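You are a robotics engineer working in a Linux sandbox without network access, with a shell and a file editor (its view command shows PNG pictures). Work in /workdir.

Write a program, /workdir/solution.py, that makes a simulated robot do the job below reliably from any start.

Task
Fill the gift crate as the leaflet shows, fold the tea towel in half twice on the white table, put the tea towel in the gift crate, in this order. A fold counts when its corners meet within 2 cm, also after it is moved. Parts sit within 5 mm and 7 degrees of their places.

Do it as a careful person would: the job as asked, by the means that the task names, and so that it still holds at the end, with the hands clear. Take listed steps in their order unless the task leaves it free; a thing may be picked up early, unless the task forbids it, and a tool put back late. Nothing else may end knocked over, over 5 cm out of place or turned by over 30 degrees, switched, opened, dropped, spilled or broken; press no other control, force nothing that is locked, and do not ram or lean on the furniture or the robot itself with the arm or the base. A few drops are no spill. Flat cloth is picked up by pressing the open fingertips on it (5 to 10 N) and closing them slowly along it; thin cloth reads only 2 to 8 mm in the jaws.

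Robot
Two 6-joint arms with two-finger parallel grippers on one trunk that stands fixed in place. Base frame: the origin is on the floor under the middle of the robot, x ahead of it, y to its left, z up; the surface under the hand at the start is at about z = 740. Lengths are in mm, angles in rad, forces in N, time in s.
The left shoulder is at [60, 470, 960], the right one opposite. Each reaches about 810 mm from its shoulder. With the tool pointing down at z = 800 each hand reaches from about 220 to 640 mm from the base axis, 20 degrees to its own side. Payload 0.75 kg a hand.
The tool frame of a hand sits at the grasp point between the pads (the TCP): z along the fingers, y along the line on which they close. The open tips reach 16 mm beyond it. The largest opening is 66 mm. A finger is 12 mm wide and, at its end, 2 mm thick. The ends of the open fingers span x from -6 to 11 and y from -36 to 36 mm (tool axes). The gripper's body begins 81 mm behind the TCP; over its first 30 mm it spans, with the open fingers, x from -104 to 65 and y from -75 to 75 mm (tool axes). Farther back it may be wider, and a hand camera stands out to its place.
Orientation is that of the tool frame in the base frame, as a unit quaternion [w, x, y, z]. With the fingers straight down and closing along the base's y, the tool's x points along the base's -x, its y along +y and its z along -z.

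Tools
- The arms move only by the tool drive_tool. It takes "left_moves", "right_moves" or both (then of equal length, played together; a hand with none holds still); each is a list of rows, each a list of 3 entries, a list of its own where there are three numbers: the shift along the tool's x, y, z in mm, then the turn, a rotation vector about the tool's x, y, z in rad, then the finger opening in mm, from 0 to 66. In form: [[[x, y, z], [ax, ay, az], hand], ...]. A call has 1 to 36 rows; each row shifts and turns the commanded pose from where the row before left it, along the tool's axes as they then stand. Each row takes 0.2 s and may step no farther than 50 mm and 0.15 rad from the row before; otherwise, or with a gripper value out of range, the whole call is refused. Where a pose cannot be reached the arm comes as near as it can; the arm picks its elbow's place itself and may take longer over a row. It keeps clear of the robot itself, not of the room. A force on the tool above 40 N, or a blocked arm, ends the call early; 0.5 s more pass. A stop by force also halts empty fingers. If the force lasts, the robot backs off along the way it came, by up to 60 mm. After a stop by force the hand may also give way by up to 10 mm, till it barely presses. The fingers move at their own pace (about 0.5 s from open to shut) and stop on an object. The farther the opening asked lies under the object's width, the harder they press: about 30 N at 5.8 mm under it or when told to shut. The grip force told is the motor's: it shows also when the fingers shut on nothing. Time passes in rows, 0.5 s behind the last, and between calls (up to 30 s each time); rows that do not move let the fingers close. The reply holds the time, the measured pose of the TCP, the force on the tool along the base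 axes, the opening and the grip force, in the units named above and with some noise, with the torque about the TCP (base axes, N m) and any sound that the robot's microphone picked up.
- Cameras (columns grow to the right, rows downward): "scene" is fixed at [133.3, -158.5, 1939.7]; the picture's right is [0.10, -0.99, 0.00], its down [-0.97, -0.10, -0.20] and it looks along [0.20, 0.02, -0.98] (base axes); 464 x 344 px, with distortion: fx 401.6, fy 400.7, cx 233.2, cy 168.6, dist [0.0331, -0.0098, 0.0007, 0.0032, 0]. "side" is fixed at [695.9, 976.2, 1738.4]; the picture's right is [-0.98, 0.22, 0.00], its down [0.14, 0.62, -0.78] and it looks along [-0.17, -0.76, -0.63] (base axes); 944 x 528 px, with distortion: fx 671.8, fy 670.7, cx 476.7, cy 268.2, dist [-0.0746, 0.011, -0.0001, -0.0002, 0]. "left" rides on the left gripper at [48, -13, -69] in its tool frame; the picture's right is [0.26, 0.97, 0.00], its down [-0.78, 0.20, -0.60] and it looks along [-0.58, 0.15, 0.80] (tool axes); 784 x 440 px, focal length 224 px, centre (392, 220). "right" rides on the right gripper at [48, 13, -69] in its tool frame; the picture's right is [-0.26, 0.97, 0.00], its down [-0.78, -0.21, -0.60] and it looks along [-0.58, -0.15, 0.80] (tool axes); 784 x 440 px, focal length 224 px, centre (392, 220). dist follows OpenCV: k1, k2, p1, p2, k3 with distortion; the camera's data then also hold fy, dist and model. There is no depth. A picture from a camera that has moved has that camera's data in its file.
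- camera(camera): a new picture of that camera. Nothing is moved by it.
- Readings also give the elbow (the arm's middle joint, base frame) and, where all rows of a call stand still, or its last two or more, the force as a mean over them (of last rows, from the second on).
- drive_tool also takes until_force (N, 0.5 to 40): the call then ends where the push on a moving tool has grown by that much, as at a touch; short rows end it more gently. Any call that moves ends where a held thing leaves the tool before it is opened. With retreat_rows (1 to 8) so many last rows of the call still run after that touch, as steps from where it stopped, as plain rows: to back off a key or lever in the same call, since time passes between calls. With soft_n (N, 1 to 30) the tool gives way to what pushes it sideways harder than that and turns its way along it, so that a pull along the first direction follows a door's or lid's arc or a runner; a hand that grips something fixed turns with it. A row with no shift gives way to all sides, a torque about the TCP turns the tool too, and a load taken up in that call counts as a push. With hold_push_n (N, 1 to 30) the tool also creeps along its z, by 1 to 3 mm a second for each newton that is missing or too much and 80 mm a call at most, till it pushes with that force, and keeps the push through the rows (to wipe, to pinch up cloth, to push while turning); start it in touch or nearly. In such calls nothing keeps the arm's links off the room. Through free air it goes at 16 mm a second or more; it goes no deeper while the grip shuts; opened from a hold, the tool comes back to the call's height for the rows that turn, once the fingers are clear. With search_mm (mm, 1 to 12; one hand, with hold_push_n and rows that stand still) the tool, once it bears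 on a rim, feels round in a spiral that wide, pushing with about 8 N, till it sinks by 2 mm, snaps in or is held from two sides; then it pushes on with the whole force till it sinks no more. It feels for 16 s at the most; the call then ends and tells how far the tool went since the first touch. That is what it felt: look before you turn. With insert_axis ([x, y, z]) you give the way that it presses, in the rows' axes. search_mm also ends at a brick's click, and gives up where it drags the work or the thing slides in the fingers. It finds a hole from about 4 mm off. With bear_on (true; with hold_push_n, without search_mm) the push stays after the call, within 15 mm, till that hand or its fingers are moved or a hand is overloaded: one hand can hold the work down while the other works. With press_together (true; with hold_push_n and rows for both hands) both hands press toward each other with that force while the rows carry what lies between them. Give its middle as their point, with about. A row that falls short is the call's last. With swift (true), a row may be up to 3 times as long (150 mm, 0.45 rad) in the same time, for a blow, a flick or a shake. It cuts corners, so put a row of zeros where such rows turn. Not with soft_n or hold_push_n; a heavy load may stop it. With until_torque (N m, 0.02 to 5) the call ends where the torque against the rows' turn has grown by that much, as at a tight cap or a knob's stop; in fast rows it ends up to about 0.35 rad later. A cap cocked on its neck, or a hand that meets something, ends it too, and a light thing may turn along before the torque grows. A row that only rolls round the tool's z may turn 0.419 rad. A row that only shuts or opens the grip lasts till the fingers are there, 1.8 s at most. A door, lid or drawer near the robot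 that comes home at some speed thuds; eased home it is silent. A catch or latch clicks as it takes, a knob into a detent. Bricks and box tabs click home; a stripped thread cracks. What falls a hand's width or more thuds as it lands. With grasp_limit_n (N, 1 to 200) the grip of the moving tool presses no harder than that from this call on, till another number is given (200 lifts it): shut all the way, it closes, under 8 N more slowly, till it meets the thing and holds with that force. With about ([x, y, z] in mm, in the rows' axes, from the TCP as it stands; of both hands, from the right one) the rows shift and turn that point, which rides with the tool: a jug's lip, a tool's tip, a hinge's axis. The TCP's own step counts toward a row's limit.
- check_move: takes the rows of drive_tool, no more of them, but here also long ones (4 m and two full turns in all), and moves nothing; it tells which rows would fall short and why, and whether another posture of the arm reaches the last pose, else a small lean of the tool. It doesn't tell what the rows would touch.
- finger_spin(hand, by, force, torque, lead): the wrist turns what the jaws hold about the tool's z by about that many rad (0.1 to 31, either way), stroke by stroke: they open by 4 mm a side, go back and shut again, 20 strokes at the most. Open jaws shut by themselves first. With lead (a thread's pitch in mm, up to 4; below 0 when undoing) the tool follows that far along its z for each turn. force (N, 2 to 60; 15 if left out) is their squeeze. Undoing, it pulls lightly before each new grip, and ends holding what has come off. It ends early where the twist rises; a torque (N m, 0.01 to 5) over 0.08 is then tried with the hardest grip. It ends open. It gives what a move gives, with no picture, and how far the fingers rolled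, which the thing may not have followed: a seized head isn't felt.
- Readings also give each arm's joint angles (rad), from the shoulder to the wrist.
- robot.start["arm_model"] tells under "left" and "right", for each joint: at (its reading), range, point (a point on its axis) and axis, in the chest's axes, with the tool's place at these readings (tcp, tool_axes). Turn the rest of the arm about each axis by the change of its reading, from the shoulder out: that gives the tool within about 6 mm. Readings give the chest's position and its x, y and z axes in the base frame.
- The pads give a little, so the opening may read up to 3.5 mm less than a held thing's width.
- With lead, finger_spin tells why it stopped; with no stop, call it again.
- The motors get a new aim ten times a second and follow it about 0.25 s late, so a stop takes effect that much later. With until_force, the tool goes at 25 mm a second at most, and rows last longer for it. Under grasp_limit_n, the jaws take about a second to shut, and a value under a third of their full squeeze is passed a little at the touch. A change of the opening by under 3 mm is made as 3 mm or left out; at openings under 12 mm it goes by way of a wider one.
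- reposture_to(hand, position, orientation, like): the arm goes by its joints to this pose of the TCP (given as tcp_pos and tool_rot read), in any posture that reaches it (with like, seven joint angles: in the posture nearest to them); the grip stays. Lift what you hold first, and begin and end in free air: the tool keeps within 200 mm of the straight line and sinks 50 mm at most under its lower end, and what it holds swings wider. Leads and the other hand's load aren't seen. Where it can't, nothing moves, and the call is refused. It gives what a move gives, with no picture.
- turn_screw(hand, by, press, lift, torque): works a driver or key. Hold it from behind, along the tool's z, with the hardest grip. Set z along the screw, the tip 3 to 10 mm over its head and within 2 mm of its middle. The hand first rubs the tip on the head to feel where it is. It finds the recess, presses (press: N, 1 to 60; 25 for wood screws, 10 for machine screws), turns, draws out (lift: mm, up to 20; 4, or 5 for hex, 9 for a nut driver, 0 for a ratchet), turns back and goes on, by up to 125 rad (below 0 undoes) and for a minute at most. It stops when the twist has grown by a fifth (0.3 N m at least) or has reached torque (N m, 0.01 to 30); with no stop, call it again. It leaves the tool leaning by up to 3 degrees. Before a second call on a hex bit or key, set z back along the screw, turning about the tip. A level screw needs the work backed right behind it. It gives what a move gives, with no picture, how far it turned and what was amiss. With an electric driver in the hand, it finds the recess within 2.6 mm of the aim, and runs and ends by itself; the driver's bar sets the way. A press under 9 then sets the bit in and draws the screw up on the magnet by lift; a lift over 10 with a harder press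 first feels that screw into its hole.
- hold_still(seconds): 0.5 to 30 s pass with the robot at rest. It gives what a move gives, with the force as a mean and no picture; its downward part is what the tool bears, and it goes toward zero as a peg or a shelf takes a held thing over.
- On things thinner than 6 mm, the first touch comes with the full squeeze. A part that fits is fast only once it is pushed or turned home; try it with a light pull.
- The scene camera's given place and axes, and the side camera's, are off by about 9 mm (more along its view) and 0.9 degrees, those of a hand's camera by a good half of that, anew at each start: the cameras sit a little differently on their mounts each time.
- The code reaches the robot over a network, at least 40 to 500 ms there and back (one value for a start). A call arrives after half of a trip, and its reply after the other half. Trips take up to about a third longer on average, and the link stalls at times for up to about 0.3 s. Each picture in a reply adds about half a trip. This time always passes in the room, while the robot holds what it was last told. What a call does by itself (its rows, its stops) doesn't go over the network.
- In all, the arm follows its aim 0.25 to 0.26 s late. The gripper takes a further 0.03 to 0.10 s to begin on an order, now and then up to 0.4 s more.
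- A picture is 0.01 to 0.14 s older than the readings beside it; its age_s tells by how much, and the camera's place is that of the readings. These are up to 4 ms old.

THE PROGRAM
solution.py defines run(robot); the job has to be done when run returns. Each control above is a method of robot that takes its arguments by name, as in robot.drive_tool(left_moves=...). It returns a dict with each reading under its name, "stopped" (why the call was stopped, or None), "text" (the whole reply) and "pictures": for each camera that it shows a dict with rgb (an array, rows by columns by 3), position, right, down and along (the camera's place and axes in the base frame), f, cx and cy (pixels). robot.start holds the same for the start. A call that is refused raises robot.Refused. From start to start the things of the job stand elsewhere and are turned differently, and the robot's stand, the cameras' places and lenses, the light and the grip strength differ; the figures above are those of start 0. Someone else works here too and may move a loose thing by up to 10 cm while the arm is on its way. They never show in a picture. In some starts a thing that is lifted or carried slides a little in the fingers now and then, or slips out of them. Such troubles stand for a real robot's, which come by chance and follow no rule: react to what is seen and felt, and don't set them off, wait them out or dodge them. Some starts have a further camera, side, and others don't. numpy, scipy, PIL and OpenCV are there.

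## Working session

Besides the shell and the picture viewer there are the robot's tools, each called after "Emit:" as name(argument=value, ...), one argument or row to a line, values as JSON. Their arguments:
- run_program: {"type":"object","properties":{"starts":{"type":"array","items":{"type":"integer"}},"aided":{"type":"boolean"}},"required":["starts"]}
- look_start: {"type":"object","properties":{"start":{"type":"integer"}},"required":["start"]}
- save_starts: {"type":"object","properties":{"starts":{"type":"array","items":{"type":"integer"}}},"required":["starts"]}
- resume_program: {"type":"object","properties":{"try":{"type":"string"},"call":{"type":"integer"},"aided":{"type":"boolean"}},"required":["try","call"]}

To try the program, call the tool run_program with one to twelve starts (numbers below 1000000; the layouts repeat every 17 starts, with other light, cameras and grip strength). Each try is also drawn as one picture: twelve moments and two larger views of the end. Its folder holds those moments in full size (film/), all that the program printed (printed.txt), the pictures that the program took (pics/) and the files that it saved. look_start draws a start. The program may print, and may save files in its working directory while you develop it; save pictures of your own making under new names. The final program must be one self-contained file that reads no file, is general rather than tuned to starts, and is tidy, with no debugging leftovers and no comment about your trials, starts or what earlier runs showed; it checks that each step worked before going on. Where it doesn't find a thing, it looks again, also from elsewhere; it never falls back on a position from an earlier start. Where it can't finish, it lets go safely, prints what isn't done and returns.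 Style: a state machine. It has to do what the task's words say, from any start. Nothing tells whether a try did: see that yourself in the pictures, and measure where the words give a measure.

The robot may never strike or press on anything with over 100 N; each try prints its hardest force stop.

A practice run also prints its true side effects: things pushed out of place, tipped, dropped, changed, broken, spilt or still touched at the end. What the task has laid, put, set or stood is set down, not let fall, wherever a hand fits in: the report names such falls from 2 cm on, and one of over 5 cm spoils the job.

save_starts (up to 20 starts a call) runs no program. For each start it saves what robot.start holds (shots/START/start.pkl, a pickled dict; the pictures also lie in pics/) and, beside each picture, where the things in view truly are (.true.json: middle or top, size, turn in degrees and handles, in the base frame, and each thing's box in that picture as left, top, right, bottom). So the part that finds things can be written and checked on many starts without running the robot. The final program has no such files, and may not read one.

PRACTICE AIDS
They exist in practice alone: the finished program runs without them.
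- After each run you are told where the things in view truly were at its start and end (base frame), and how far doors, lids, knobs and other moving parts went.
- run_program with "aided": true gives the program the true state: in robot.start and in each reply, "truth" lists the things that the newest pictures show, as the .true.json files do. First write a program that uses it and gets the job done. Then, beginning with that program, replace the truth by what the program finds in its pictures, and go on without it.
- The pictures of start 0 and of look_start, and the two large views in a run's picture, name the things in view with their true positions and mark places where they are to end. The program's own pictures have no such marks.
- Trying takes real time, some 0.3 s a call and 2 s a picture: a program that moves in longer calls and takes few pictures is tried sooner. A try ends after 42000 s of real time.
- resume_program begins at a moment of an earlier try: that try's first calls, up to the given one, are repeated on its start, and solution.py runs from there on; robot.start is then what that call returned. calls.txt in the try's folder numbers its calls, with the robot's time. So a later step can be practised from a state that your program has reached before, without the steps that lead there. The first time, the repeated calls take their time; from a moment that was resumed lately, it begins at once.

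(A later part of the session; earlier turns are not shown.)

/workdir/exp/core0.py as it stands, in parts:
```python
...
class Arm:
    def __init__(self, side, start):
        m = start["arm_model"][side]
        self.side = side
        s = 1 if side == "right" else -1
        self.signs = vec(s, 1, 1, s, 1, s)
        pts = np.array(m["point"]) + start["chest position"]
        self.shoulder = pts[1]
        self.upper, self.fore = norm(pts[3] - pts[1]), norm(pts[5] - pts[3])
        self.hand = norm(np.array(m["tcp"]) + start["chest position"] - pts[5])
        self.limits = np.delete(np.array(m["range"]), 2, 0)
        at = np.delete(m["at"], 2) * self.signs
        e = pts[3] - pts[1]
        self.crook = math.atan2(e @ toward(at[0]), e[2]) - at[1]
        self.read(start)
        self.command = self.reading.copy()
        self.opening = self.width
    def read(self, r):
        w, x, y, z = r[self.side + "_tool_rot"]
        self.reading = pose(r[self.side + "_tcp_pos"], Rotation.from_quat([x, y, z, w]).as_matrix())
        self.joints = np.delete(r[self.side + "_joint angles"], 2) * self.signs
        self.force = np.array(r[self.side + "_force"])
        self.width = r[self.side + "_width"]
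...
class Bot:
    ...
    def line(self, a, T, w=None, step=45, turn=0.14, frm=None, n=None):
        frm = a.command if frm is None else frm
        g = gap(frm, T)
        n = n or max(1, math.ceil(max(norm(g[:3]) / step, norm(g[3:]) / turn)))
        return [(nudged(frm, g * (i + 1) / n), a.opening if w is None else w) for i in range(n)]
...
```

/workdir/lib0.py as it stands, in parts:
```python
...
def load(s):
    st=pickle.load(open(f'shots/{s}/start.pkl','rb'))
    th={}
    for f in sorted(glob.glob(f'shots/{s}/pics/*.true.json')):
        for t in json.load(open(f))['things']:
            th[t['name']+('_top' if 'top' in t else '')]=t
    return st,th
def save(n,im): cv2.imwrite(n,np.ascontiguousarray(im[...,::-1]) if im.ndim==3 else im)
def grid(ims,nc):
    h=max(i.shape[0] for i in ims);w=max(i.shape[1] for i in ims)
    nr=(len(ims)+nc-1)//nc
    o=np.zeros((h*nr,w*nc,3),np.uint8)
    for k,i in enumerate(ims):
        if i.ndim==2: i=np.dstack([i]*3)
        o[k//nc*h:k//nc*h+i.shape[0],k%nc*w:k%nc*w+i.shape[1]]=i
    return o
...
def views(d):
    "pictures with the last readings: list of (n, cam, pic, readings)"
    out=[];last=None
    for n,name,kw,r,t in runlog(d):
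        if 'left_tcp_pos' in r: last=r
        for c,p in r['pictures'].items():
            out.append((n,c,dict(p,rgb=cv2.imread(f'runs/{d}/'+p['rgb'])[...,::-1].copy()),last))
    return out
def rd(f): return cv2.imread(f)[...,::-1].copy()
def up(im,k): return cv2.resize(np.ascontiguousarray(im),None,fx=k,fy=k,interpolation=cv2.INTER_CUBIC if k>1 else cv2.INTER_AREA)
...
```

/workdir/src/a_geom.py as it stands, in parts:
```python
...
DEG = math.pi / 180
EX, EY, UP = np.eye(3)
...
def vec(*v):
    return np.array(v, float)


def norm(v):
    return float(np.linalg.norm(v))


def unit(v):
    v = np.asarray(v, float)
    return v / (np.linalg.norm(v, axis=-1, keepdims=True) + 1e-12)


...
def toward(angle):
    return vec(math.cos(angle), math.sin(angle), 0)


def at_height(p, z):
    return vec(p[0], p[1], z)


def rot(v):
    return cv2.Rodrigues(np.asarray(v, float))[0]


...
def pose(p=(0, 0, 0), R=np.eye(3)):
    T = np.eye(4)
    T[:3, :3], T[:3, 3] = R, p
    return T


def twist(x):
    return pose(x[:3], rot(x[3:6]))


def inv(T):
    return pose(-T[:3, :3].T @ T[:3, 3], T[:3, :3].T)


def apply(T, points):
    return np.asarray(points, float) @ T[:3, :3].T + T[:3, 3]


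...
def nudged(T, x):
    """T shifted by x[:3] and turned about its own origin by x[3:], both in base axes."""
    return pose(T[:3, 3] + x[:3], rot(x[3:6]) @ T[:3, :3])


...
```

View /workdir/tmp/a.png

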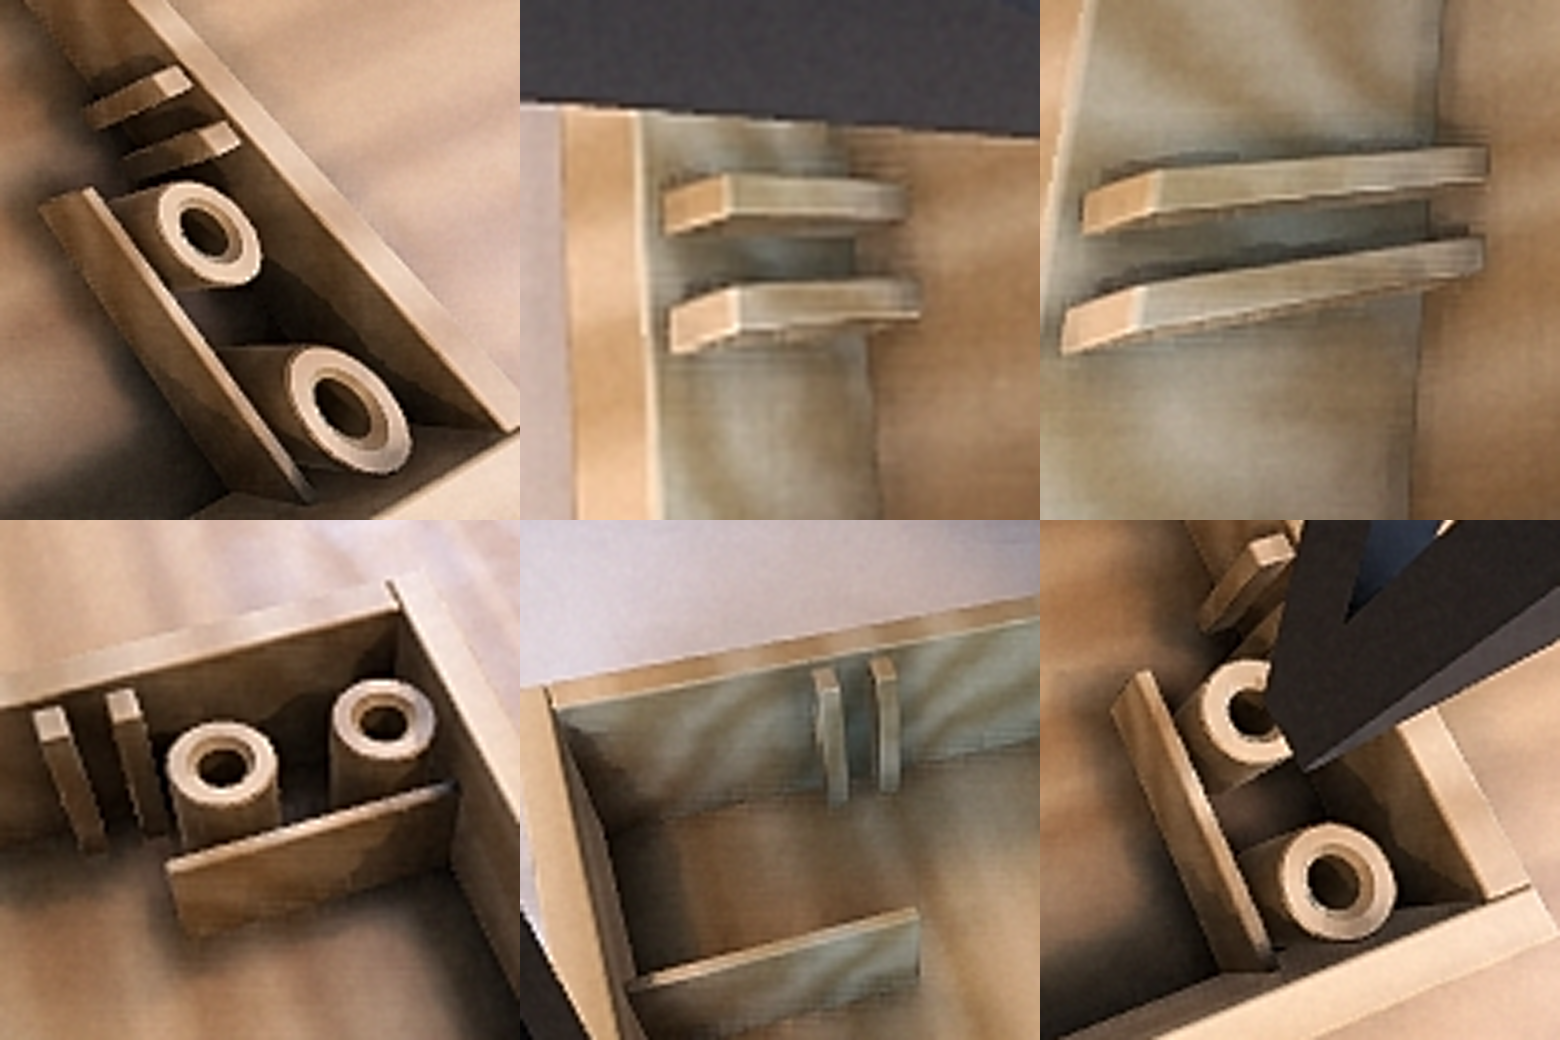

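```bash
cd /workdir && python3 -c "
from lib0 import *
def g(f): return (255*(rd(f)/255.)**0.6).astype(np.uint8)
ims=[g(f'runs/003_start15/im/{n}.png') for n in ['057_right','059_right','061_right','063_right','097_left','103_left']]
save('tmp/a.png',grid(ims,2))
"
```

```text
(no output)
```

View /workdir/tmp/a.png

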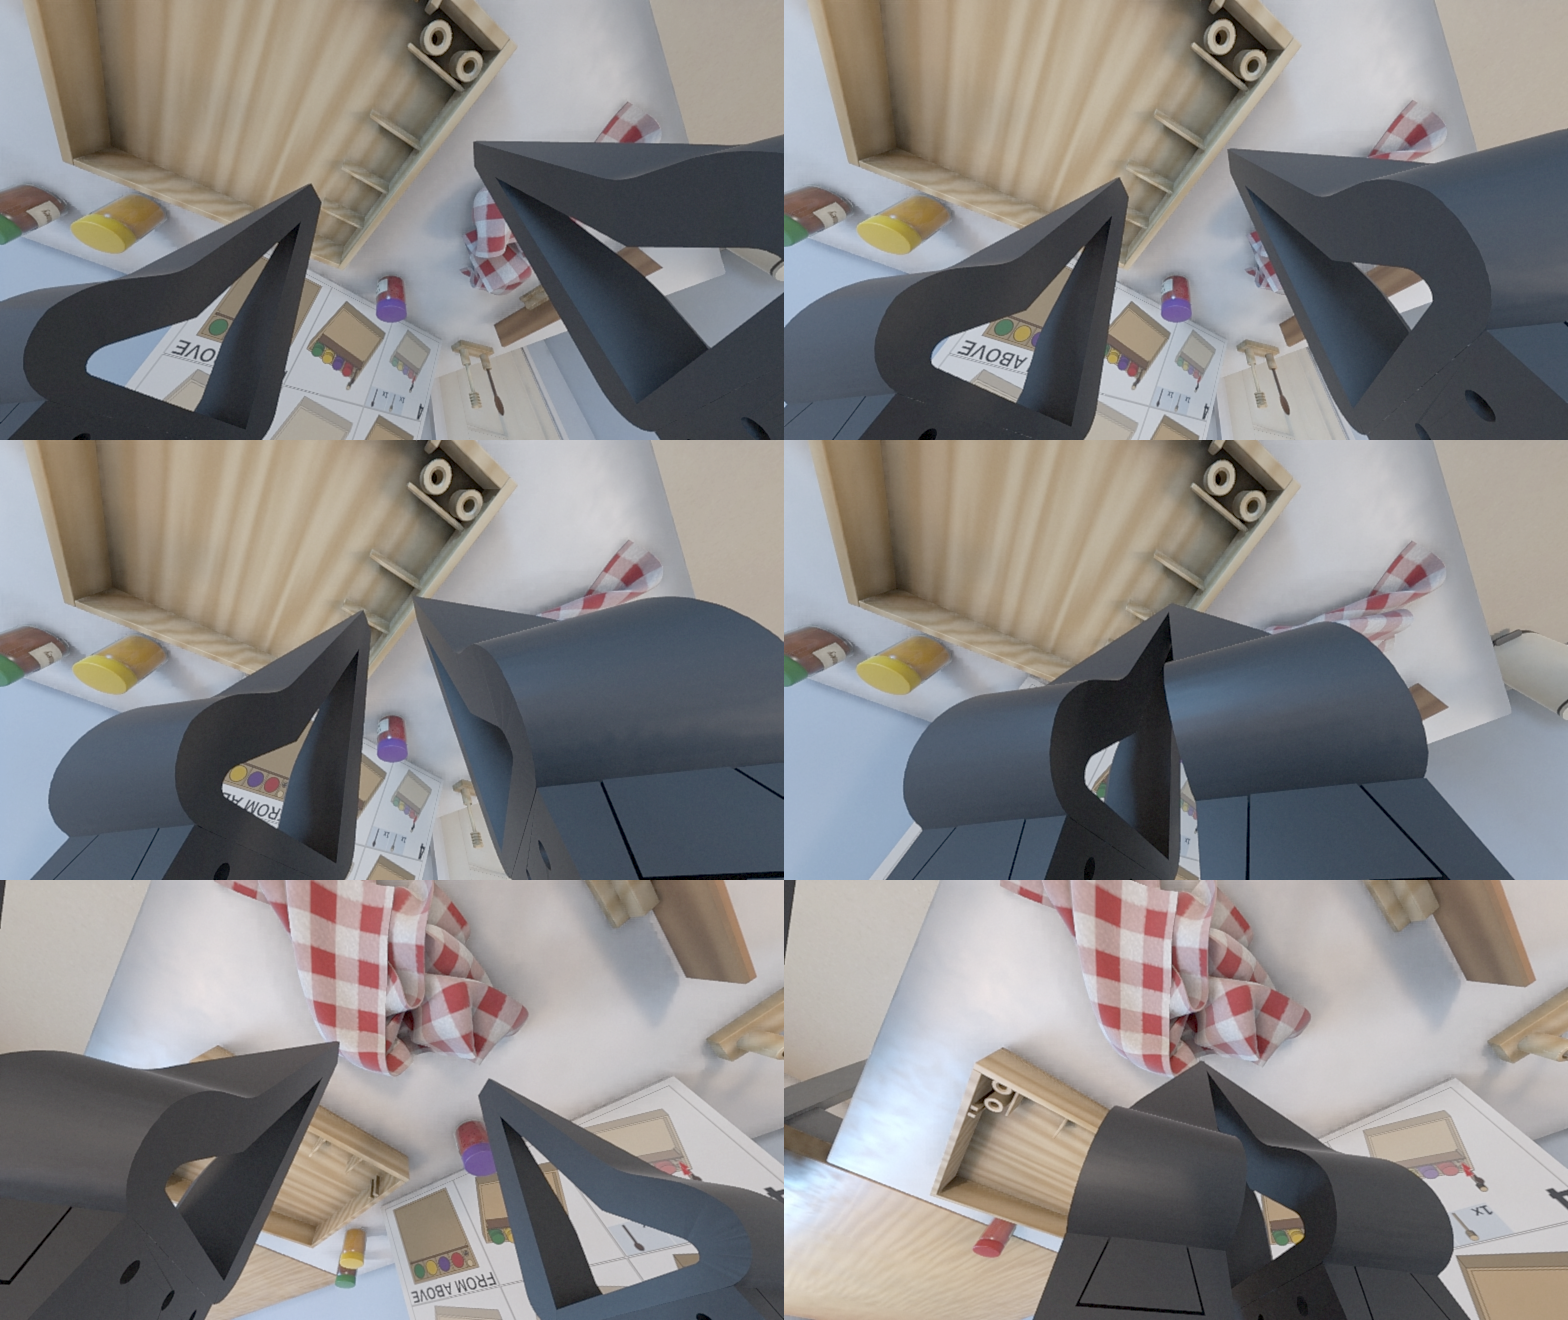

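```bash
cd /workdir && cat > src/b_view.py <<'E'


# --------------------------------------------------------------------------
# Pictures, and fitting the edges of a model to them
# --------------------------------------------------------------------------

def camera_pose(picture):
    axes = np.column_stack([picture["right"], picture["down"], picture["along"]])
    return pose(picture["position"], Rotation.from_matrix(axes).as_matrix())


def sample(image, pixels, outside=0):
    """Bilinear lookup of an image at an array of pixel places."""
    flat = np.clip(np.nan_to_num(pixels), -1e4, 1e4).astype(np.float32).reshape(-1, 2)
    padded = np.pad(flat, ((0, 512 - len(flat) % 512), (0, 0))).reshape(-1, 512, 2)
    values = cv2.remap(image, padded, None, cv2.INTER_LINEAR, borderValue=(outside,) * 4)
    values = values.reshape((-1,) + image.shape[2:])[:len(flat)]
    return values.reshape(np.shape(pixels)[:-1] + image.shape[2:])


class View:
    """A picture with its camera. `hidden` marks what the robot itself covers."""

    def __init__(self, picture, T=None):
        self.rgb = np.asarray(picture["rgb"], np.float32)
        self.T = camera_pose(picture) if T is None else T
        self.focal = vec(picture["f"], picture.get("fy", picture["f"]))
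        self.centre = vec(picture["cx"], picture["cy"])
        self.dist = np.asarray(picture.get("dist", np.zeros(5)), float)
        self.hidden = np.zeros(self.rgb.shape[:2], np.uint8)

    @property
    def eye(self):
        return self.T[:3, 3]

    def project(self, points):
        c = (np.asarray(points, float) - self.eye) @ self.T[:3, :3]
        u = np.clip(c[..., :2] / np.maximum(c[..., 2:], 1e-3), -30, 30)
        if self.dist.any():
            k1, k2, p1, p2, k3 = self.dist
            x, y = u[..., :1], u[..., 1:]
            r = np.minimum(x * x + y * y, 1.5)
            skew = np.concatenate([2 * p1 * x * y + p2 * (r + 2 * x * x),
                                   p1 * (r + 2 * y * y) + 2 * p2 * x * y], -1)
            u = u * (1 + r * (k1 + r * (k2 + r * k3))) + skew
        return u * self.focal + self.centre

    def rays(self, pixels):
        u = (np.asarray(pixels, float) - self.centre) / self.focal
        if self.dist.any():
            u = cv2.undistortPoints(u.reshape(-1, 1, 2), np.eye(3), self.dist).reshape(u.shape)
        return unit(np.concatenate([u, np.ones_like(u[..., :1])], -1) @ self.T[:3, :3].T)

    def on_plane(self, pixels, point, normal=UP):
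        d = self.rays(pixels)
        return self.eye + d * (((point - self.eye) @ normal) / (d @ normal))[..., None]

    def on_level(self, pixels, z):
        return self.on_plane(pixels, z * UP)

    def shows(self, points):
        return sample(self.hidden, self.project(points), outside=255) == 0

    def hide(self, points, margin=2):
        """Mark the convex hull of some points as covered."""
        hull = cv2.convexHull(np.round(self.project(points)).astype(np.int32))
        cv2.fillConvexPoly(self.hidden, hull, 255)
        cv2.polylines(self.hidden, [hull], True, 255, 2 * margin + 1)


def box_corners(lo, hi):
    return np.array([[x, y, z] for x in (lo[0], hi[0]) for y in (lo[1], hi[1]) for z in (lo[2], hi[2])], float)


def behind_boxes(eye, points, boxes):
    """Which points are covered, seen from the eye, by axis-parallel boxes (low, high corner)."""
    boxes = np.asarray(boxes, float)
    d = (eye - points)[:, None] + 1e-9
    t0 = (boxes[:, 0] + 0.15 - points[:, None]) / d
    t1 = (boxes[:, 1] - 0.15 - points[:, None]) / d
    enter, leave = np.minimum(t0, t1).max(-1), np.maximum(t0, t1).min(-1)
    return ((enter < leave) & (leave > 0) & (enter < 1)).any(1)


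def pieces(a, b, length):
    """The line from a to b cut into short edges, as an array (n, 2, 3)."""
    a, b = np.asarray(a, float), np.asarray(b, float)
    p = np.linspace(a, b, max(1, round(norm(b - a) / length)) + 1)
    return np.stack([p[:-1], p[1:]], 1)


def arc(centre, radius, count, first=0.0, last=2 * math.pi):
    """Short edges along a level circle, anticlockwise."""
    angles = np.linspace(first, last, count + 1)
    radius = radius * (1 + (angles[1] - angles[0]) ** 2 / 11)
    p = np.asarray(centre, float) + radius * np.array([toward(a) for a in angles])
    return np.stack([p[:-1], p[1:]], 1)


# How the colour left of an edge differs from that on its right.
ANY = vec(0, 0, 0)
LIGHTER = vec(0.4, 0.4, 0.2)
DARKER = -LIGHTER
WARMER = vec(1.2, 0.3, -1.5)


class EdgeFit:
    """Finds the parameters that lay a model's edges onto those in a picture.

    `edges(x)` gives the edges (n, 2, 3) for parameters x, `seen(x)` tells which of them
    the model itself leaves in sight, and `spread` is how far x may lie from zero. The
    result is `x`, its information matrix `info`, and the `share` of the `count` edges in
    sight that lie on an edge of the picture.
    """

    def __init__(self, view, edges, tones, spread, seen=None, contrast=0.03):
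        self.view, self.edges, self.seen, self.contrast = view, edges, seen, contrast
        self.spread = np.asarray(spread, float)
        self.x = np.zeros(len(spread))
        self.tones = np.broadcast_to(tones, (len(edges(self.x)), 3))
        self.info = np.zeros((len(spread),) * 2)
        self.share, self.count, self.score = 0.0, 0, 0.0
        self.random = np.random.default_rng(0)
        for scale in (1.0, 0.3):
            if not self.measure(scale):
                return
            self.search(scale)
        for _ in range(2):
            if not self.measure(0.0):
                return
            self.refine()

    def measure(self, scale):
        """Edge strength across each edge in sight, and how the edge moves with x."""
        view, edges = self.view, self.edges(self.x)
        ends = view.project(edges)
        along = ends[:, 1] - ends[:, 0]
        use = view.shows(edges).all(1) & view.shows(edges.mean(1)) & (np.hypot(*along.T) > 0.7)
        if self.seen is not None:
            use &= self.seen(self.x)
        self.used, self.count = use, int(use.sum())
        if self.count < 5:
            self.share = 0.0
            return False
        ends, along = ends[use], along[use]
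        left = unit(along[:, ::-1] * (1, -1))
        moved = [view.project(self.edges(self.x + d)[use]).mean(1) for d in np.diag(self.spread * 1e-3)]
        self.slope = ((np.array(moved) - ends.mean(1)) * left).sum(-1).T / 1e-3
        self.reach = int(np.clip(3 * scale * np.linalg.norm(self.slope, axis=1).max(), 0, 70)) + 7
        spots = ends[:, :1] + np.linspace(0.1, 0.9, 7)[:, None] * along[:, None]
        offsets = np.arange(-self.reach, self.reach + 0.1, 0.5)
        spots = spots[:, :, None] + offsets[:, None] * left[:, None, None]
        colours = sample(view.rgb, spots).mean(1)
        covered = ndimage.maximum_filter1d(sample(view.hidden, spots, outside=255).max(1), 7) > 0
        level = ndimage.uniform_filter1d(colours.mean(-1), 41, mode="nearest") + 20
        change = 2 * ndimage.gaussian_filter1d(colours, 1.5, axis=1, order=1) / level[..., None]
        tones = self.tones[use]
        signed = np.einsum("ikc,ic->ik", change, tones)
        either = np.hypot(change @ LIGHTER, change @ WARMER)
        self.strength = np.where(tones.any(1)[:, None], np.maximum(signed, 0), either) * ~covered
        self.covered = covered
        return True

    def search(self, scale):
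        """Annealed random search for the best overall match."""
        merit = self.strength ** 2 / (self.strength ** 2 + (2 * self.contrast) ** 2)
        merit = (merit - 0.7 * ndimage.uniform_filter1d(merit, 25, mode="nearest")) * ~self.covered
        here = self.x / self.spread
        stiffness = self.slope.T @ self.slope / self.count
        rows = np.arange(self.count) * merit.shape[1]
        tries = self.random.normal(size=(4000, len(here))) * scale * 1.2
        tries[0] = 0
        for blur in (4.0, 2.5, 1.6, 1.0, 0.6):
            blur = min(blur, self.reach / 8)
            field = ndimage.gaussian_filter1d(ndimage.maximum_filter1d(merit, 2 * int(blur) + 1), 1.5 * blur)
            jitter = np.linalg.cholesky(np.linalg.inv(stiffness / (0.5 * blur) ** 2 + np.eye(len(here)) * 9))
            for _ in range(2):
                index = np.clip(2 * (tries @ self.slope.T + self.reach) + 0.5, 0, merit.shape[1] - 1)
                score = field.ravel()[index.astype(int) + rows].mean(1) - 0.003 * ((here + tries) ** 2).sum(1)
                best = tries[np.argsort(-score)[:100]]
                offspring = np.repeat(best, 10, 0)
                tries = np.vstack([best, offspring + self.random.normal(size=offspring.shape) @ jitter.T])
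        self.x = (here + best[0]) * self.spread

    def refine(self):
        """Robust least squares on the nearest strong edge."""
        s, rows = self.strength, np.arange(self.count)
        offsets = np.arange(s.shape[1]) / 2 - self.reach
        peaks = (s >= np.roll(s, 1, 1)) & (s > np.roll(s, -1, 1))
        k = np.clip((s * peaks * np.exp(-offsets ** 2 / 8)).argmax(1), 1, s.shape[1] - 2)
        before, top, after = s[rows, k - 1], s[rows, k], s[rows, k + 1]
        found = offsets[k] + np.clip(0.25 * (after - before) / (2 * top - before - after + 1e-9), -0.3, 0.3)
        trust = top ** 2 / (top ** 2 + self.contrast ** 2)
        here, step = self.x / self.spread, np.zeros(len(self.x))
        for width in (2.0, 1.2, 0.8, 0.6):
            weight = trust / (1 + ((found - self.slope @ step) / width) ** 2) ** 2 / 0.5 ** 2
            info = (self.slope.T * weight) @ self.slope
            step = np.linalg.solve(info + np.eye(len(here)), self.slope.T @ (weight * found) - here)
        self.x = (here + step) * self.spread
        self.info = info / np.outer(self.spread, self.spread)
        self.miss = found - self.slope @ step
        self.matched = (abs(self.miss) < 1.0) & (top > 0.6 * self.contrast)
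        self.share = float(self.matched.mean())
        self.score = float((trust * np.exp(-self.miss ** 2)).mean())
E
cat > exp/v1.py <<'E'
from lib0 import *
exec(open('src/a_geom.py').read()+open('src/b_view.py').read())
def tool(r,side):
    w,x,y,z=r[side+'_tool_rot'];return pose(r[side+'_tcp_pos'],Rotation.from_quat([x,y,z,w]).as_matrix())
def draw(v,E,k=1,col=(0,255,0),im=None,ok=None):
    im=up(v.rgb.astype(np.uint8),k) if im is None else im
    for i,(a,b) in enumerate(v.project(E)):
        c=col if ok is None or ok[i] else (255,0,0)
        cv2.line(im,tuple((((a+.5)*k-.5)*16).astype(int)),tuple((((b+.5)*k-.5)*16).astype(int)),c,1,cv2.LINE_AA,4)
    return im
E
cat > tmp/t.py <<'E'
exec(open('exp/v1.py').read())
for s in range(4):
    st,th=load(s)
    for side in ('left','right'):
        M=inv(tool(st,side))@camera_pose(st['pictures'][side]);print(side,M[:3,3],(M[:3,:3].T.ravel()*100))
# hand-labelled points (180-degree-turned pictures) for a first crate model
def P(n):
    p=json.load(open(f'runs/002_start0/pics/{n}_right.json'));p['rgb']=rd(f'runs/002_start0/pics/{n}_right.png');return View(p)
def z(x,y,r,u,v): return (x-r+(u+.5)*r/260-.5,y-r+(v+.5)*r/260-.5)
a=lambda u,v:z(605,365,75,u,v);b=lambda u,v:z(215,305,45,u-520,v);c=lambda u,v:z(60,345,60,u-1040,v)
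d=lambda u,v:z(370,160,60,u,v-520);e=lambda u,v:z(345,160,65,u-520,v-520);f=lambda u,v:z(480,250,70,u-1040,v-520)
obs={'016':dict(s1=a(209,235),s2=a(348,409),iA=a(503,432),p1=a(90,187),r1=a(163,82),r2=a(214,140),iC=(453,172),oC=(463,162)),
'018':dict(s2=(557,257),iA=(594,260),oA=(609,266),oB=(182,426),iB=(194,414),r3=b(730,195),r4=b(740,307),iC=(441,36),oC=(446,29),p2=(440,235),p3=(374,258)),
'021':dict(s2=f(1338,882),s1=f(1252,712),iA=f(1483,898),oA=f(1556,930),p1=f(1143,672),r3=c(1157,192),r4=c(1140,307),r2=f(1262,556),p2=(358,248),p4=(162,312),iC=(383,6)),
'023':dict(s1=d(222,766),s2=d(384,720),iA=d(400,609),oA=d(424,568),p1=d(168,868),r1=d(56,736),r2=d(127,718),p2=(373,249),p3=(405,339)),
'026':dict(iB=e(553,710),oB=(277,137),r3=e(828,686),r4=e(885,675),p4=e(915,912),p3=(408,260),p2=(447,358))}
C=pose((435,-477,740),rot(89*DEG*UP))
names=sorted({k for o in obs.values() for k in o});fix=dict(oA=(-133,133,40),oB=(133,133,40),oC=(-133,-133,40))
V={n:P(n) for n in obs};T0={n:V[n].T for n in obs}
def res(x):
    r=[];pts=dict(zip(names,x[30:].reshape(-1,3)))
    for i,n in enumerate(obs):
        V[n].T=nudged(T0[n],x[6*i:6*i+6])
        for k,u in obs[n].items(): r+=list(V[n].project(apply(C,pts[k]))-(vec(783,439)-u))
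        r+=list(x[6*i:6*i+3]/50)
    for k in fix:r+=list((pts[k]-fix[k])*5)
    for k in ('iA','iB','iC'): r.append((pts[k][2]-40)*5)
    return r
s=least_squares(res,np.r_[np.zeros(30),np.tile([0,50,30.],len(names))],x_scale='jac')
print(np.std(s.fun));print(s.x[:30].reshape(-1,6)*[1,1,1,57.3,57.3,57.3])
for k,p in zip(names,s.x[30:].reshape(-1,3)):print(k,p)
E
PYTHONPATH=. python3 tmp/t.py
```

```text
Traceback (most recent call last):
  File "/workdir/tmp/t.py", line 1, in <module>
    exec(open('exp/v1.py').read())
    ~~~~^^^^^^^^^^^^^^^^^^^^^^^^^^
  File "<string>", line 1, in <module>
  File "/workdir/lib0.py", line 1, in <module>
    import pickle, json, glob, numpy as np, cv2
ModuleNotFoundError: No module named 'cv2'
```

```bash
cd /workdir && python3 - <<'E'
s=open('tmp/t.py').read()
s=s.replace("np.tile([0,50,30.],len(names))],x_scale='jac')","np.array([dict(fix,iA=(-125,125,40),iB=(125,125,40),iC=(-125,-125,40),p1=(-95,75,30),p2=(-40,75,30),p3=(15,75,30),p4=(70,75,30),r1=(-120,62,36),r2=(-120,73,36),r3=(120,62,36),r4=(120,73,36),s1=(-108,85,34),s2=(-108,115,34))[k] for k in names]).ravel()],loss='soft_l1')").replace('range(4)','range(0)')
open('tmp/t.py','w').write(s+"\nprint(np.sort(abs(s.fun))[-8:])")
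E
python3 tmp/t.py
```

```text
2.0147412307271457
[[-15.4   -8.72   3.84   6.93  -5.69  -3.85]
 [-10.45  -1.62  -5.37   3.5   -4.99  -5.11]
 [ -3.05   5.72  -8.15   0.71  -3.02  -5.39]
 [-12.72 -38.36  24.18  13.55  -5.41  -4.35]
 [-14.81  20.99   7.26  -3.36  -1.75  -6.68]]
iA [-125.24  125.94   40.01]
iB [126.98 129.14  39.99]
iC [-121.17 -122.58   40.  ]
oA [-133.    133.     39.99]
oB [133. 133.  40.]
oC [-133. -133.   40.]
p1 [-92.73  75.88  34.86]
p2 [-40.91  76.82  29.9 ]
p3 [12.   82.85 58.02]
p4 [81.38 73.25 11.46]
r1 [-113.76   65.01   47.45]
r2 [-95.61  77.39  76.89]
r3 [125.14  65.6   31.96]
r4 [124.21  77.64  32.71]
s1 [-103.15   89.29   43.2 ]
s2 [-106.73  117.17   37.32]
[ 2.2   2.32  2.68  2.76  3.78  4.6  13.19 14.86]
```

```bash
cd /workdir && sed -i 's/r2=f(1262,556)/r1=f(1270,548)/' tmp/t.py && python3 tmp/t.py
```

```text
2.094562240075283
[[ -7.68   6.04  -1.93   3.03  -4.41  -4.53]
 [-10.33  -0.38  -5.64   3.26  -4.93  -5.11]
 [ -5.53  -6.96  -1.72   6.27  -3.06  -4.31]
 [-11.33  -9.42   2.76   1.66  -6.31  -4.68]
 [-68.62  -3.01 -25.61   9.33 -27.27  -7.79]]
iA [-125.46  126.13   40.  ]
iB [127.13 128.99  40.02]
iC [-117.48 -123.36   40.01]
oA [-133.01  133.     40.  ]
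oB [133.   132.99  39.98]
oC [-132.99 -133.     39.99]
p1 [-93.67  74.86  30.87]
p2 [-39.23  76.8   30.27]
p3 [12.66 80.08 43.28]
p4 [61.56 82.89 52.39]
r1 [-120.07   63.08   38.08]
r2 [-121.4    75.55   36.6 ]
r3 [94.41 77.94 74.78]
r4 [92.27 87.74 76.19]
s1 [-106.28   88.66   36.34]
s2 [-109.12  117.67   32.89]
[ 1.34  1.37  1.7   1.85  2.37  3.06  3.71 21.68]
```

```bash
cd /workdir && sed -i 's/r3=e(828,686),r4=e(885,675)/r4=e(828,686),r3=e(885,675)/' tmp/t.py && python3 tmp/t.py
```

```text
0.645273329501711
[[ -8.66   8.44  -5.54   2.    -4.76  -4.56]
 [-10.49  -1.68  -5.54   3.56  -5.03  -5.09]
 [ -2.21   5.76  -6.37   1.12  -2.67  -5.26]
 [-15.13  -8.36   2.46   1.18  -7.88  -4.44]
 [-16.23  14.11   2.07  -0.62  -2.76  -6.  ]]
iA [-125.29  125.94   40.01]
iB [126.97 129.29  39.99]
iC [-119.86 -122.62   40.  ]
oA [-133.    133.     39.99]
oB [133.   133.    40.01]
oC [-133. -133.   40.]
p1 [-92.41  74.85  33.59]
p2 [-39.7   76.5   29.97]
p3 [12.09 80.82 48.44]
p4 [74.77 75.71 23.36]
r1 [-118.2    63.38   41.4 ]
r2 [-118.25   75.67   41.04]
r3 [119.46  67.4   40.03]
r4 [118.16  79.43  40.94]
s1 [-103.89   88.41   39.99]
s2 [-107.53  116.98   35.08]
[1.02 1.17 1.32 1.61 1.66 2.04 2.87 4.1 ]
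```

```bash
cd /workdir && cat > exp/crate0.py <<'E'
exec(open('exp/v1.py').read())
D0=dict(o=133,a=125,h=40,p0=-93,pitch=55,pt=3,ph=30,py=75,ry=70,rg=7,rw=4,rd=5,rh=37,sx=-108,s1=87,s2=116,sh=35,sr=9,sb=4.5,sd=1.5)
def ring(lo,hi,z,l):
    c=[(lo[0],lo[1],z),(hi[0],lo[1],z),(hi[0],hi[1],z),(lo[0],hi[1],z)]
    return [(c[i],c[(i+1)%4]) for i in range(4)]
def cut(a,b,n):
    p=np.linspace(a,b,n+1);return np.stack([p[:-1],p[1:]],1)
def model(d):
    g=type('o',(),d);E=[];T=[];N=[]
    def add(e,t,n):E.append(e);T.extend([t]*len(e));N.extend([n]*len(e))
    for a,b in ring((-g.o,-g.o),(g.o,g.o),g.h,0):add(cut(a,b,12),ANY,'outer')
    for a,b in ring((-g.o,-g.o),(g.o,g.o),0,0):add(cut(a,b,6),ANY,'foot')
    for a,b in ring((-g.a,-g.a),(g.a,g.a),g.h,0):add(cut(b,a,12),LIGHTER,'inner')
    B=[[(-g.o,-g.o,0),(g.o,-g.a,g.h)],[(-g.o,g.a,0),(g.o,g.o,g.h)],[(-g.o,-g.o,0),(-g.a,g.o,g.h)],[(g.a,-g.o,0),(g.o,g.o,g.h)]]
    for i in range(4):
        x=g.p0+i*g.pitch;lo,hi=(x-g.pt/2,g.py,0),(x+g.pt/2,g.a,g.ph);B.append([lo,hi])
        for a,b in ring(lo,hi,g.ph,0)[1::2]:add(cut(a,b,3),LIGHTER,'part')
    for s in(-1,1):
        for t in(-1,1):
            xs=sorted([s*g.a,s*(g.a-g.rd)]);ys=sorted([g.ry+t*g.rg/2,g.ry+t*(g.rg/2+g.rw)])
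            lo,hi=(xs[0],ys[0],0),(xs[1],ys[1],g.rh);B.append([lo,hi])
            for a,b in ring(lo,hi,g.rh,0):add(cut(a,b,1),LIGHTER,'rib')
    for y in(g.s1,g.s2):
        add(arc((g.sx,y,g.sh),g.sr,10),LIGHTER,'sock');add(arc((g.sx,y,g.sh-g.sd),g.sb,6),DARKER,'bore')
    return np.concatenate(E),np.array(T),np.array(B),np.array(N)
def fit(v,C,d,spread=(8,8,8,.07,.07,.07)):
    E,T,B,N=model(d);pivot=v.eye+v.T[:3,2]*85
    def place(x): return pose(pivot)@twist(x)@pose(-pivot)@C
    f=EdgeFit(v,lambda x:apply(place(x),E),T,spread,lambda x:~behind_boxes(apply(inv(place(x)),v.eye),E.mean(1),B))
    f.T=place(f.x);f.E=E;return f
def fingers(v):
    g=cv2.GaussianBlur(v.rgb,(0,0),1)
    m=((g[...,0]<g[...,2]*1.2+3)&(g[...,0]<55)).astype(np.uint8)*255;m[:110]=0
    v.hidden=cv2.dilate(cv2.morphologyEx(m,cv2.MORPH_OPEN,np.ones((5,5))),np.ones((7,7)))
E
cat > tmp/t.py <<'E'
exec(open('exp/crate0.py').read())
import time
out=[];ims=[]
for s in (5,7,11,12,15,16):
    _,th=load(s);c=th['gift crate'];C=pose(at_height(c['centre'],740),rot(c['yaw']*DEG*UP));l=[]
    for n,cam,p,r in views(f'003_start{s}'):
        if cam not in('left','right') or n==0 or r[cam+'_width']<60: continue
        v=View(p);fingers(v)
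        if not 0<v.project(C[:3,3])[1]<400: continue
        t=time.time();f=fit(v,C,D0);t=time.time()-t
        l.append('%.2f'%f.share);out.append((s,n,cam,f.T,f.share,f.info))
        if s in(5,16) and len(out)%4==0: ims.append(draw(v,apply(f.T,f.E[f.used]),ok=f.matched))
    print(s,' '.join(l),t)
pickle.dump(out,open('tmp/fits.pkl','wb'));save('tmp/a.png',up(grid(ims[:12],3),0.8))
E
python3 tmp/t.py
```

```text
5 0.81 0.82 0.90 0.89 0.86 0.85 0.85 0.85 0.87 0.83 0.89 0.87 0.89 0.87 0.88 0.89 0.89 0.85 0.86 0.88 0.84 0.86 0.87 0.75 0.87 0.86 0.88 0.88 0.78 0.62 0.78 0.89 0.05083107948303223
7 0.69 0.68 0.83 0.77 0.63 0.69 0.71 0.74 0.83 0.72 0.76 0.75 0.66 0.70 0.79 0.78 0.78 0.74 0.76 0.78 0.67 0.77 0.78 0.71 0.69 0.69 0.78 0.80 0.72 0.74 0.73 0.86 0.03063678741455078
11 0.88 0.87 0.77 0.81 0.83 0.81 0.81 0.74 0.72 0.65 0.64 0.62 0.69 0.72 0.70 0.77 0.77 0.85 0.79 0.78 0.91 0.82 0.81 0.79 0.84 0.83 0.81 0.86 0.76 0.83 0.80 1.00 0.027570486068725586
12 0.75 0.73 0.78 0.85 0.86 0.79 0.78 0.86 0.86 0.83 0.88 0.89 0.80 0.69 0.84 0.77 0.79 0.77 0.87 0.78 0.81 0.81 0.81 0.77 0.80 0.86 0.80 0.77 0.81 0.77 0.86 0.032205820083618164
15 0.74 0.73 0.85 0.80 0.78 0.66 0.65 0.83 0.87 0.69 0.78 0.79 0.84 0.79 0.79 0.80 0.76 0.82 0.86 0.82 0.66 0.73 0.74 0.79 0.72 0.66 0.76 0.75 0.76 0.74 0.74 0.79 0.031035423278808594
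16 0.78 0.70 0.80 0.87 0.87 0.87 0.87 0.85 0.82 0.82 0.80 0.77 0.79 0.78 0.83 0.84 0.83 0.81 0.84 0.76 0.76 0.77 0.87 0.84 0.76 0.81 0.79 0.81 0.78 0.57 0.74 0.04912090301513672
```

View /workdir/tmp/a.png

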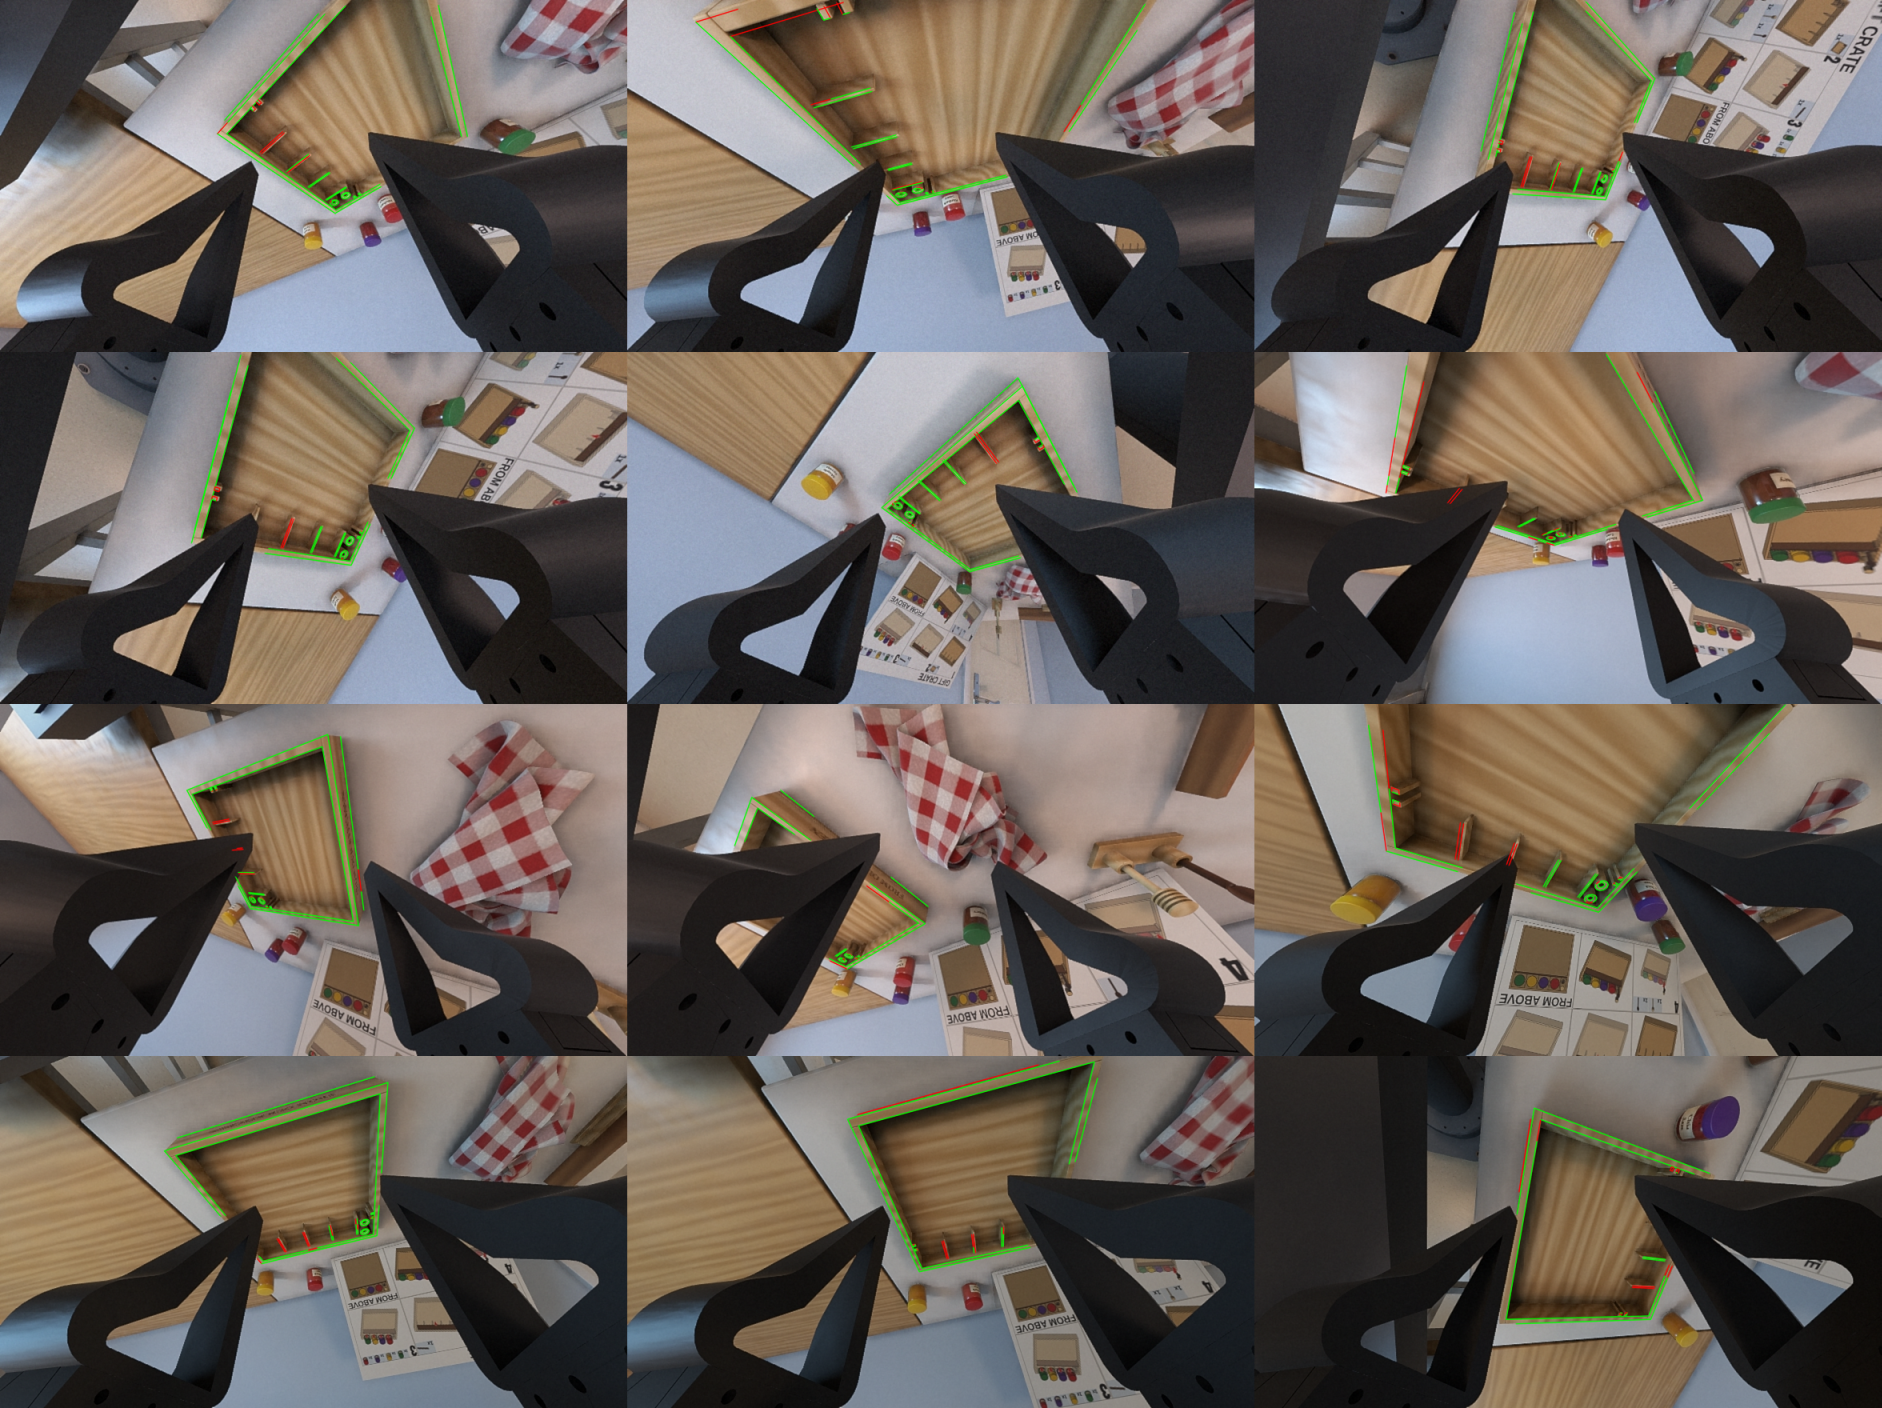

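```bash
cd /workdir && cat > tmp/t.py <<'E'
exec(open('exp/crate0.py').read())
F={(s,n):T for s,n,cam,T,sh,_ in pickle.load(open('tmp/fits.pkl','rb'))}
V=[]
for s in (5,7,11,12,15,16):
    for n,cam,p,r in views(f'003_start{s}'):
        if (s,n) in F: V.append([s,n,cam,p,F[s,n]])
d=dict(D0,pitch=54.5);keys=[k for k in d if k not in('o','py')];intr=np.zeros(3)
for it in range(7):
    H=np.eye(len(keys)+3)*.5;g=np.zeros(len(keys)+3);sh=[];out=[];per={}
    Es=[model(dict(d,**{k:d[k]+.01}))[0] for k in keys]
    for e in V:
        v=View(e[3]);fingers(v);v.centre+=intr[:2];v.focal+=intr[2]
        f=fit(v,e[4],d,(5,5,5,.03,.03,.03));e[4]=f.T;sh.append(f.share);out.append((e[0],e[1],e[2],f.T,f.share,f.info))
        if f.count<60:continue
        P=v.project(apply(f.T,f.E[f.used]));left=unit((P[:,1]-P[:,0])[:,::-1]*(1,-1))
        J=[((v.project(apply(f.T,E[f.used]))-P).mean(1)*left).sum(1)/.01 for E in Es]+[left[:,0],left[:,1],((P.mean(1)-v.centre)/224*left).sum(1)]
        J=np.array(J).T;w=1/(1+(f.miss/(1.5 if it<3 else .8))**2)
        A=f.slope*w[:,None];Q=np.eye(len(w))-A@np.linalg.pinv(A);Jq=Q@(J*w[:,None])
        H+=Jq.T@Jq;g+=Jq.T@(f.miss*w)
        q=per.setdefault((e[0],e[2]),[0,0]);q[0]+=Jq[:,-1]@Jq[:,-1];q[1]+=Jq[:,-1]@(f.miss*w)
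    st=np.linalg.solve(H,g)*1.3
    for k,x in zip(keys,st):d[k]+=x
    intr+=st[-3:]
    if it>4:print(np.mean(sh),{k:round(float(x),2) for k,x in d.items()},intr)
print({k:round(b/a,2) for k,(a,b) in per.items()})
pickle.dump(out,open('tmp/fits2.pkl','wb'))
E
python3 tmp/t.py
```

```text
0.9458716427906961 {'o': 133.0, 'a': 125.15, 'h': 38.96, 'p0': -95.1, 'pitch': 54.56, 'pt': 3.27, 'ph': 27.08, 'py': 75.0, 'ry': 68.18, 'rg': 6.92, 'rw': 5.06, 'rd': 7.12, 'rh': 36.88, 'sx': -108.12, 's1': 86.67, 's2': 115.54, 'sh': 33.04, 'sr': 9.07, 'sb': 4.09, 'sd': 0.91} [-0.59 -0.67 -0.41]
0.9455019619945508 {'o': 133.0, 'a': 125.15, 'h': 38.98, 'p0': -95.11, 'pitch': 54.56, 'pt': 3.27, 'ph': 27.09, 'py': 75.0, 'ry': 68.18, 'rg': 6.92, 'rw': 5.06, 'rd': 7.12, 'rh': 36.9, 'sx': -108.12, 's1': 86.68, 's2': 115.55, 'sh': 33.06, 'sr': 9.07, 'sb': 4.09, 'sd': 0.91} [-0.6  -0.7  -0.44]
{(5, 'right'): np.float64(0.13), (5, 'left'): np.float64(0.05), (7, 'right'): np.float64(-0.16), (7, 'left'): np.float64(0.3), (11, 'right'): np.float64(-0.26), (11, 'left'): np.float64(0.32), (12, 'right'): np.float64(0.02), (12, 'left'): np.float64(-0.01), (15, 'right'): np.float64(0.13), (15, 'left'): np.float64(0.15), (16, 'right'): np.float64(-0.32), (16, 'left'): np.float64(-0.37)}
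```

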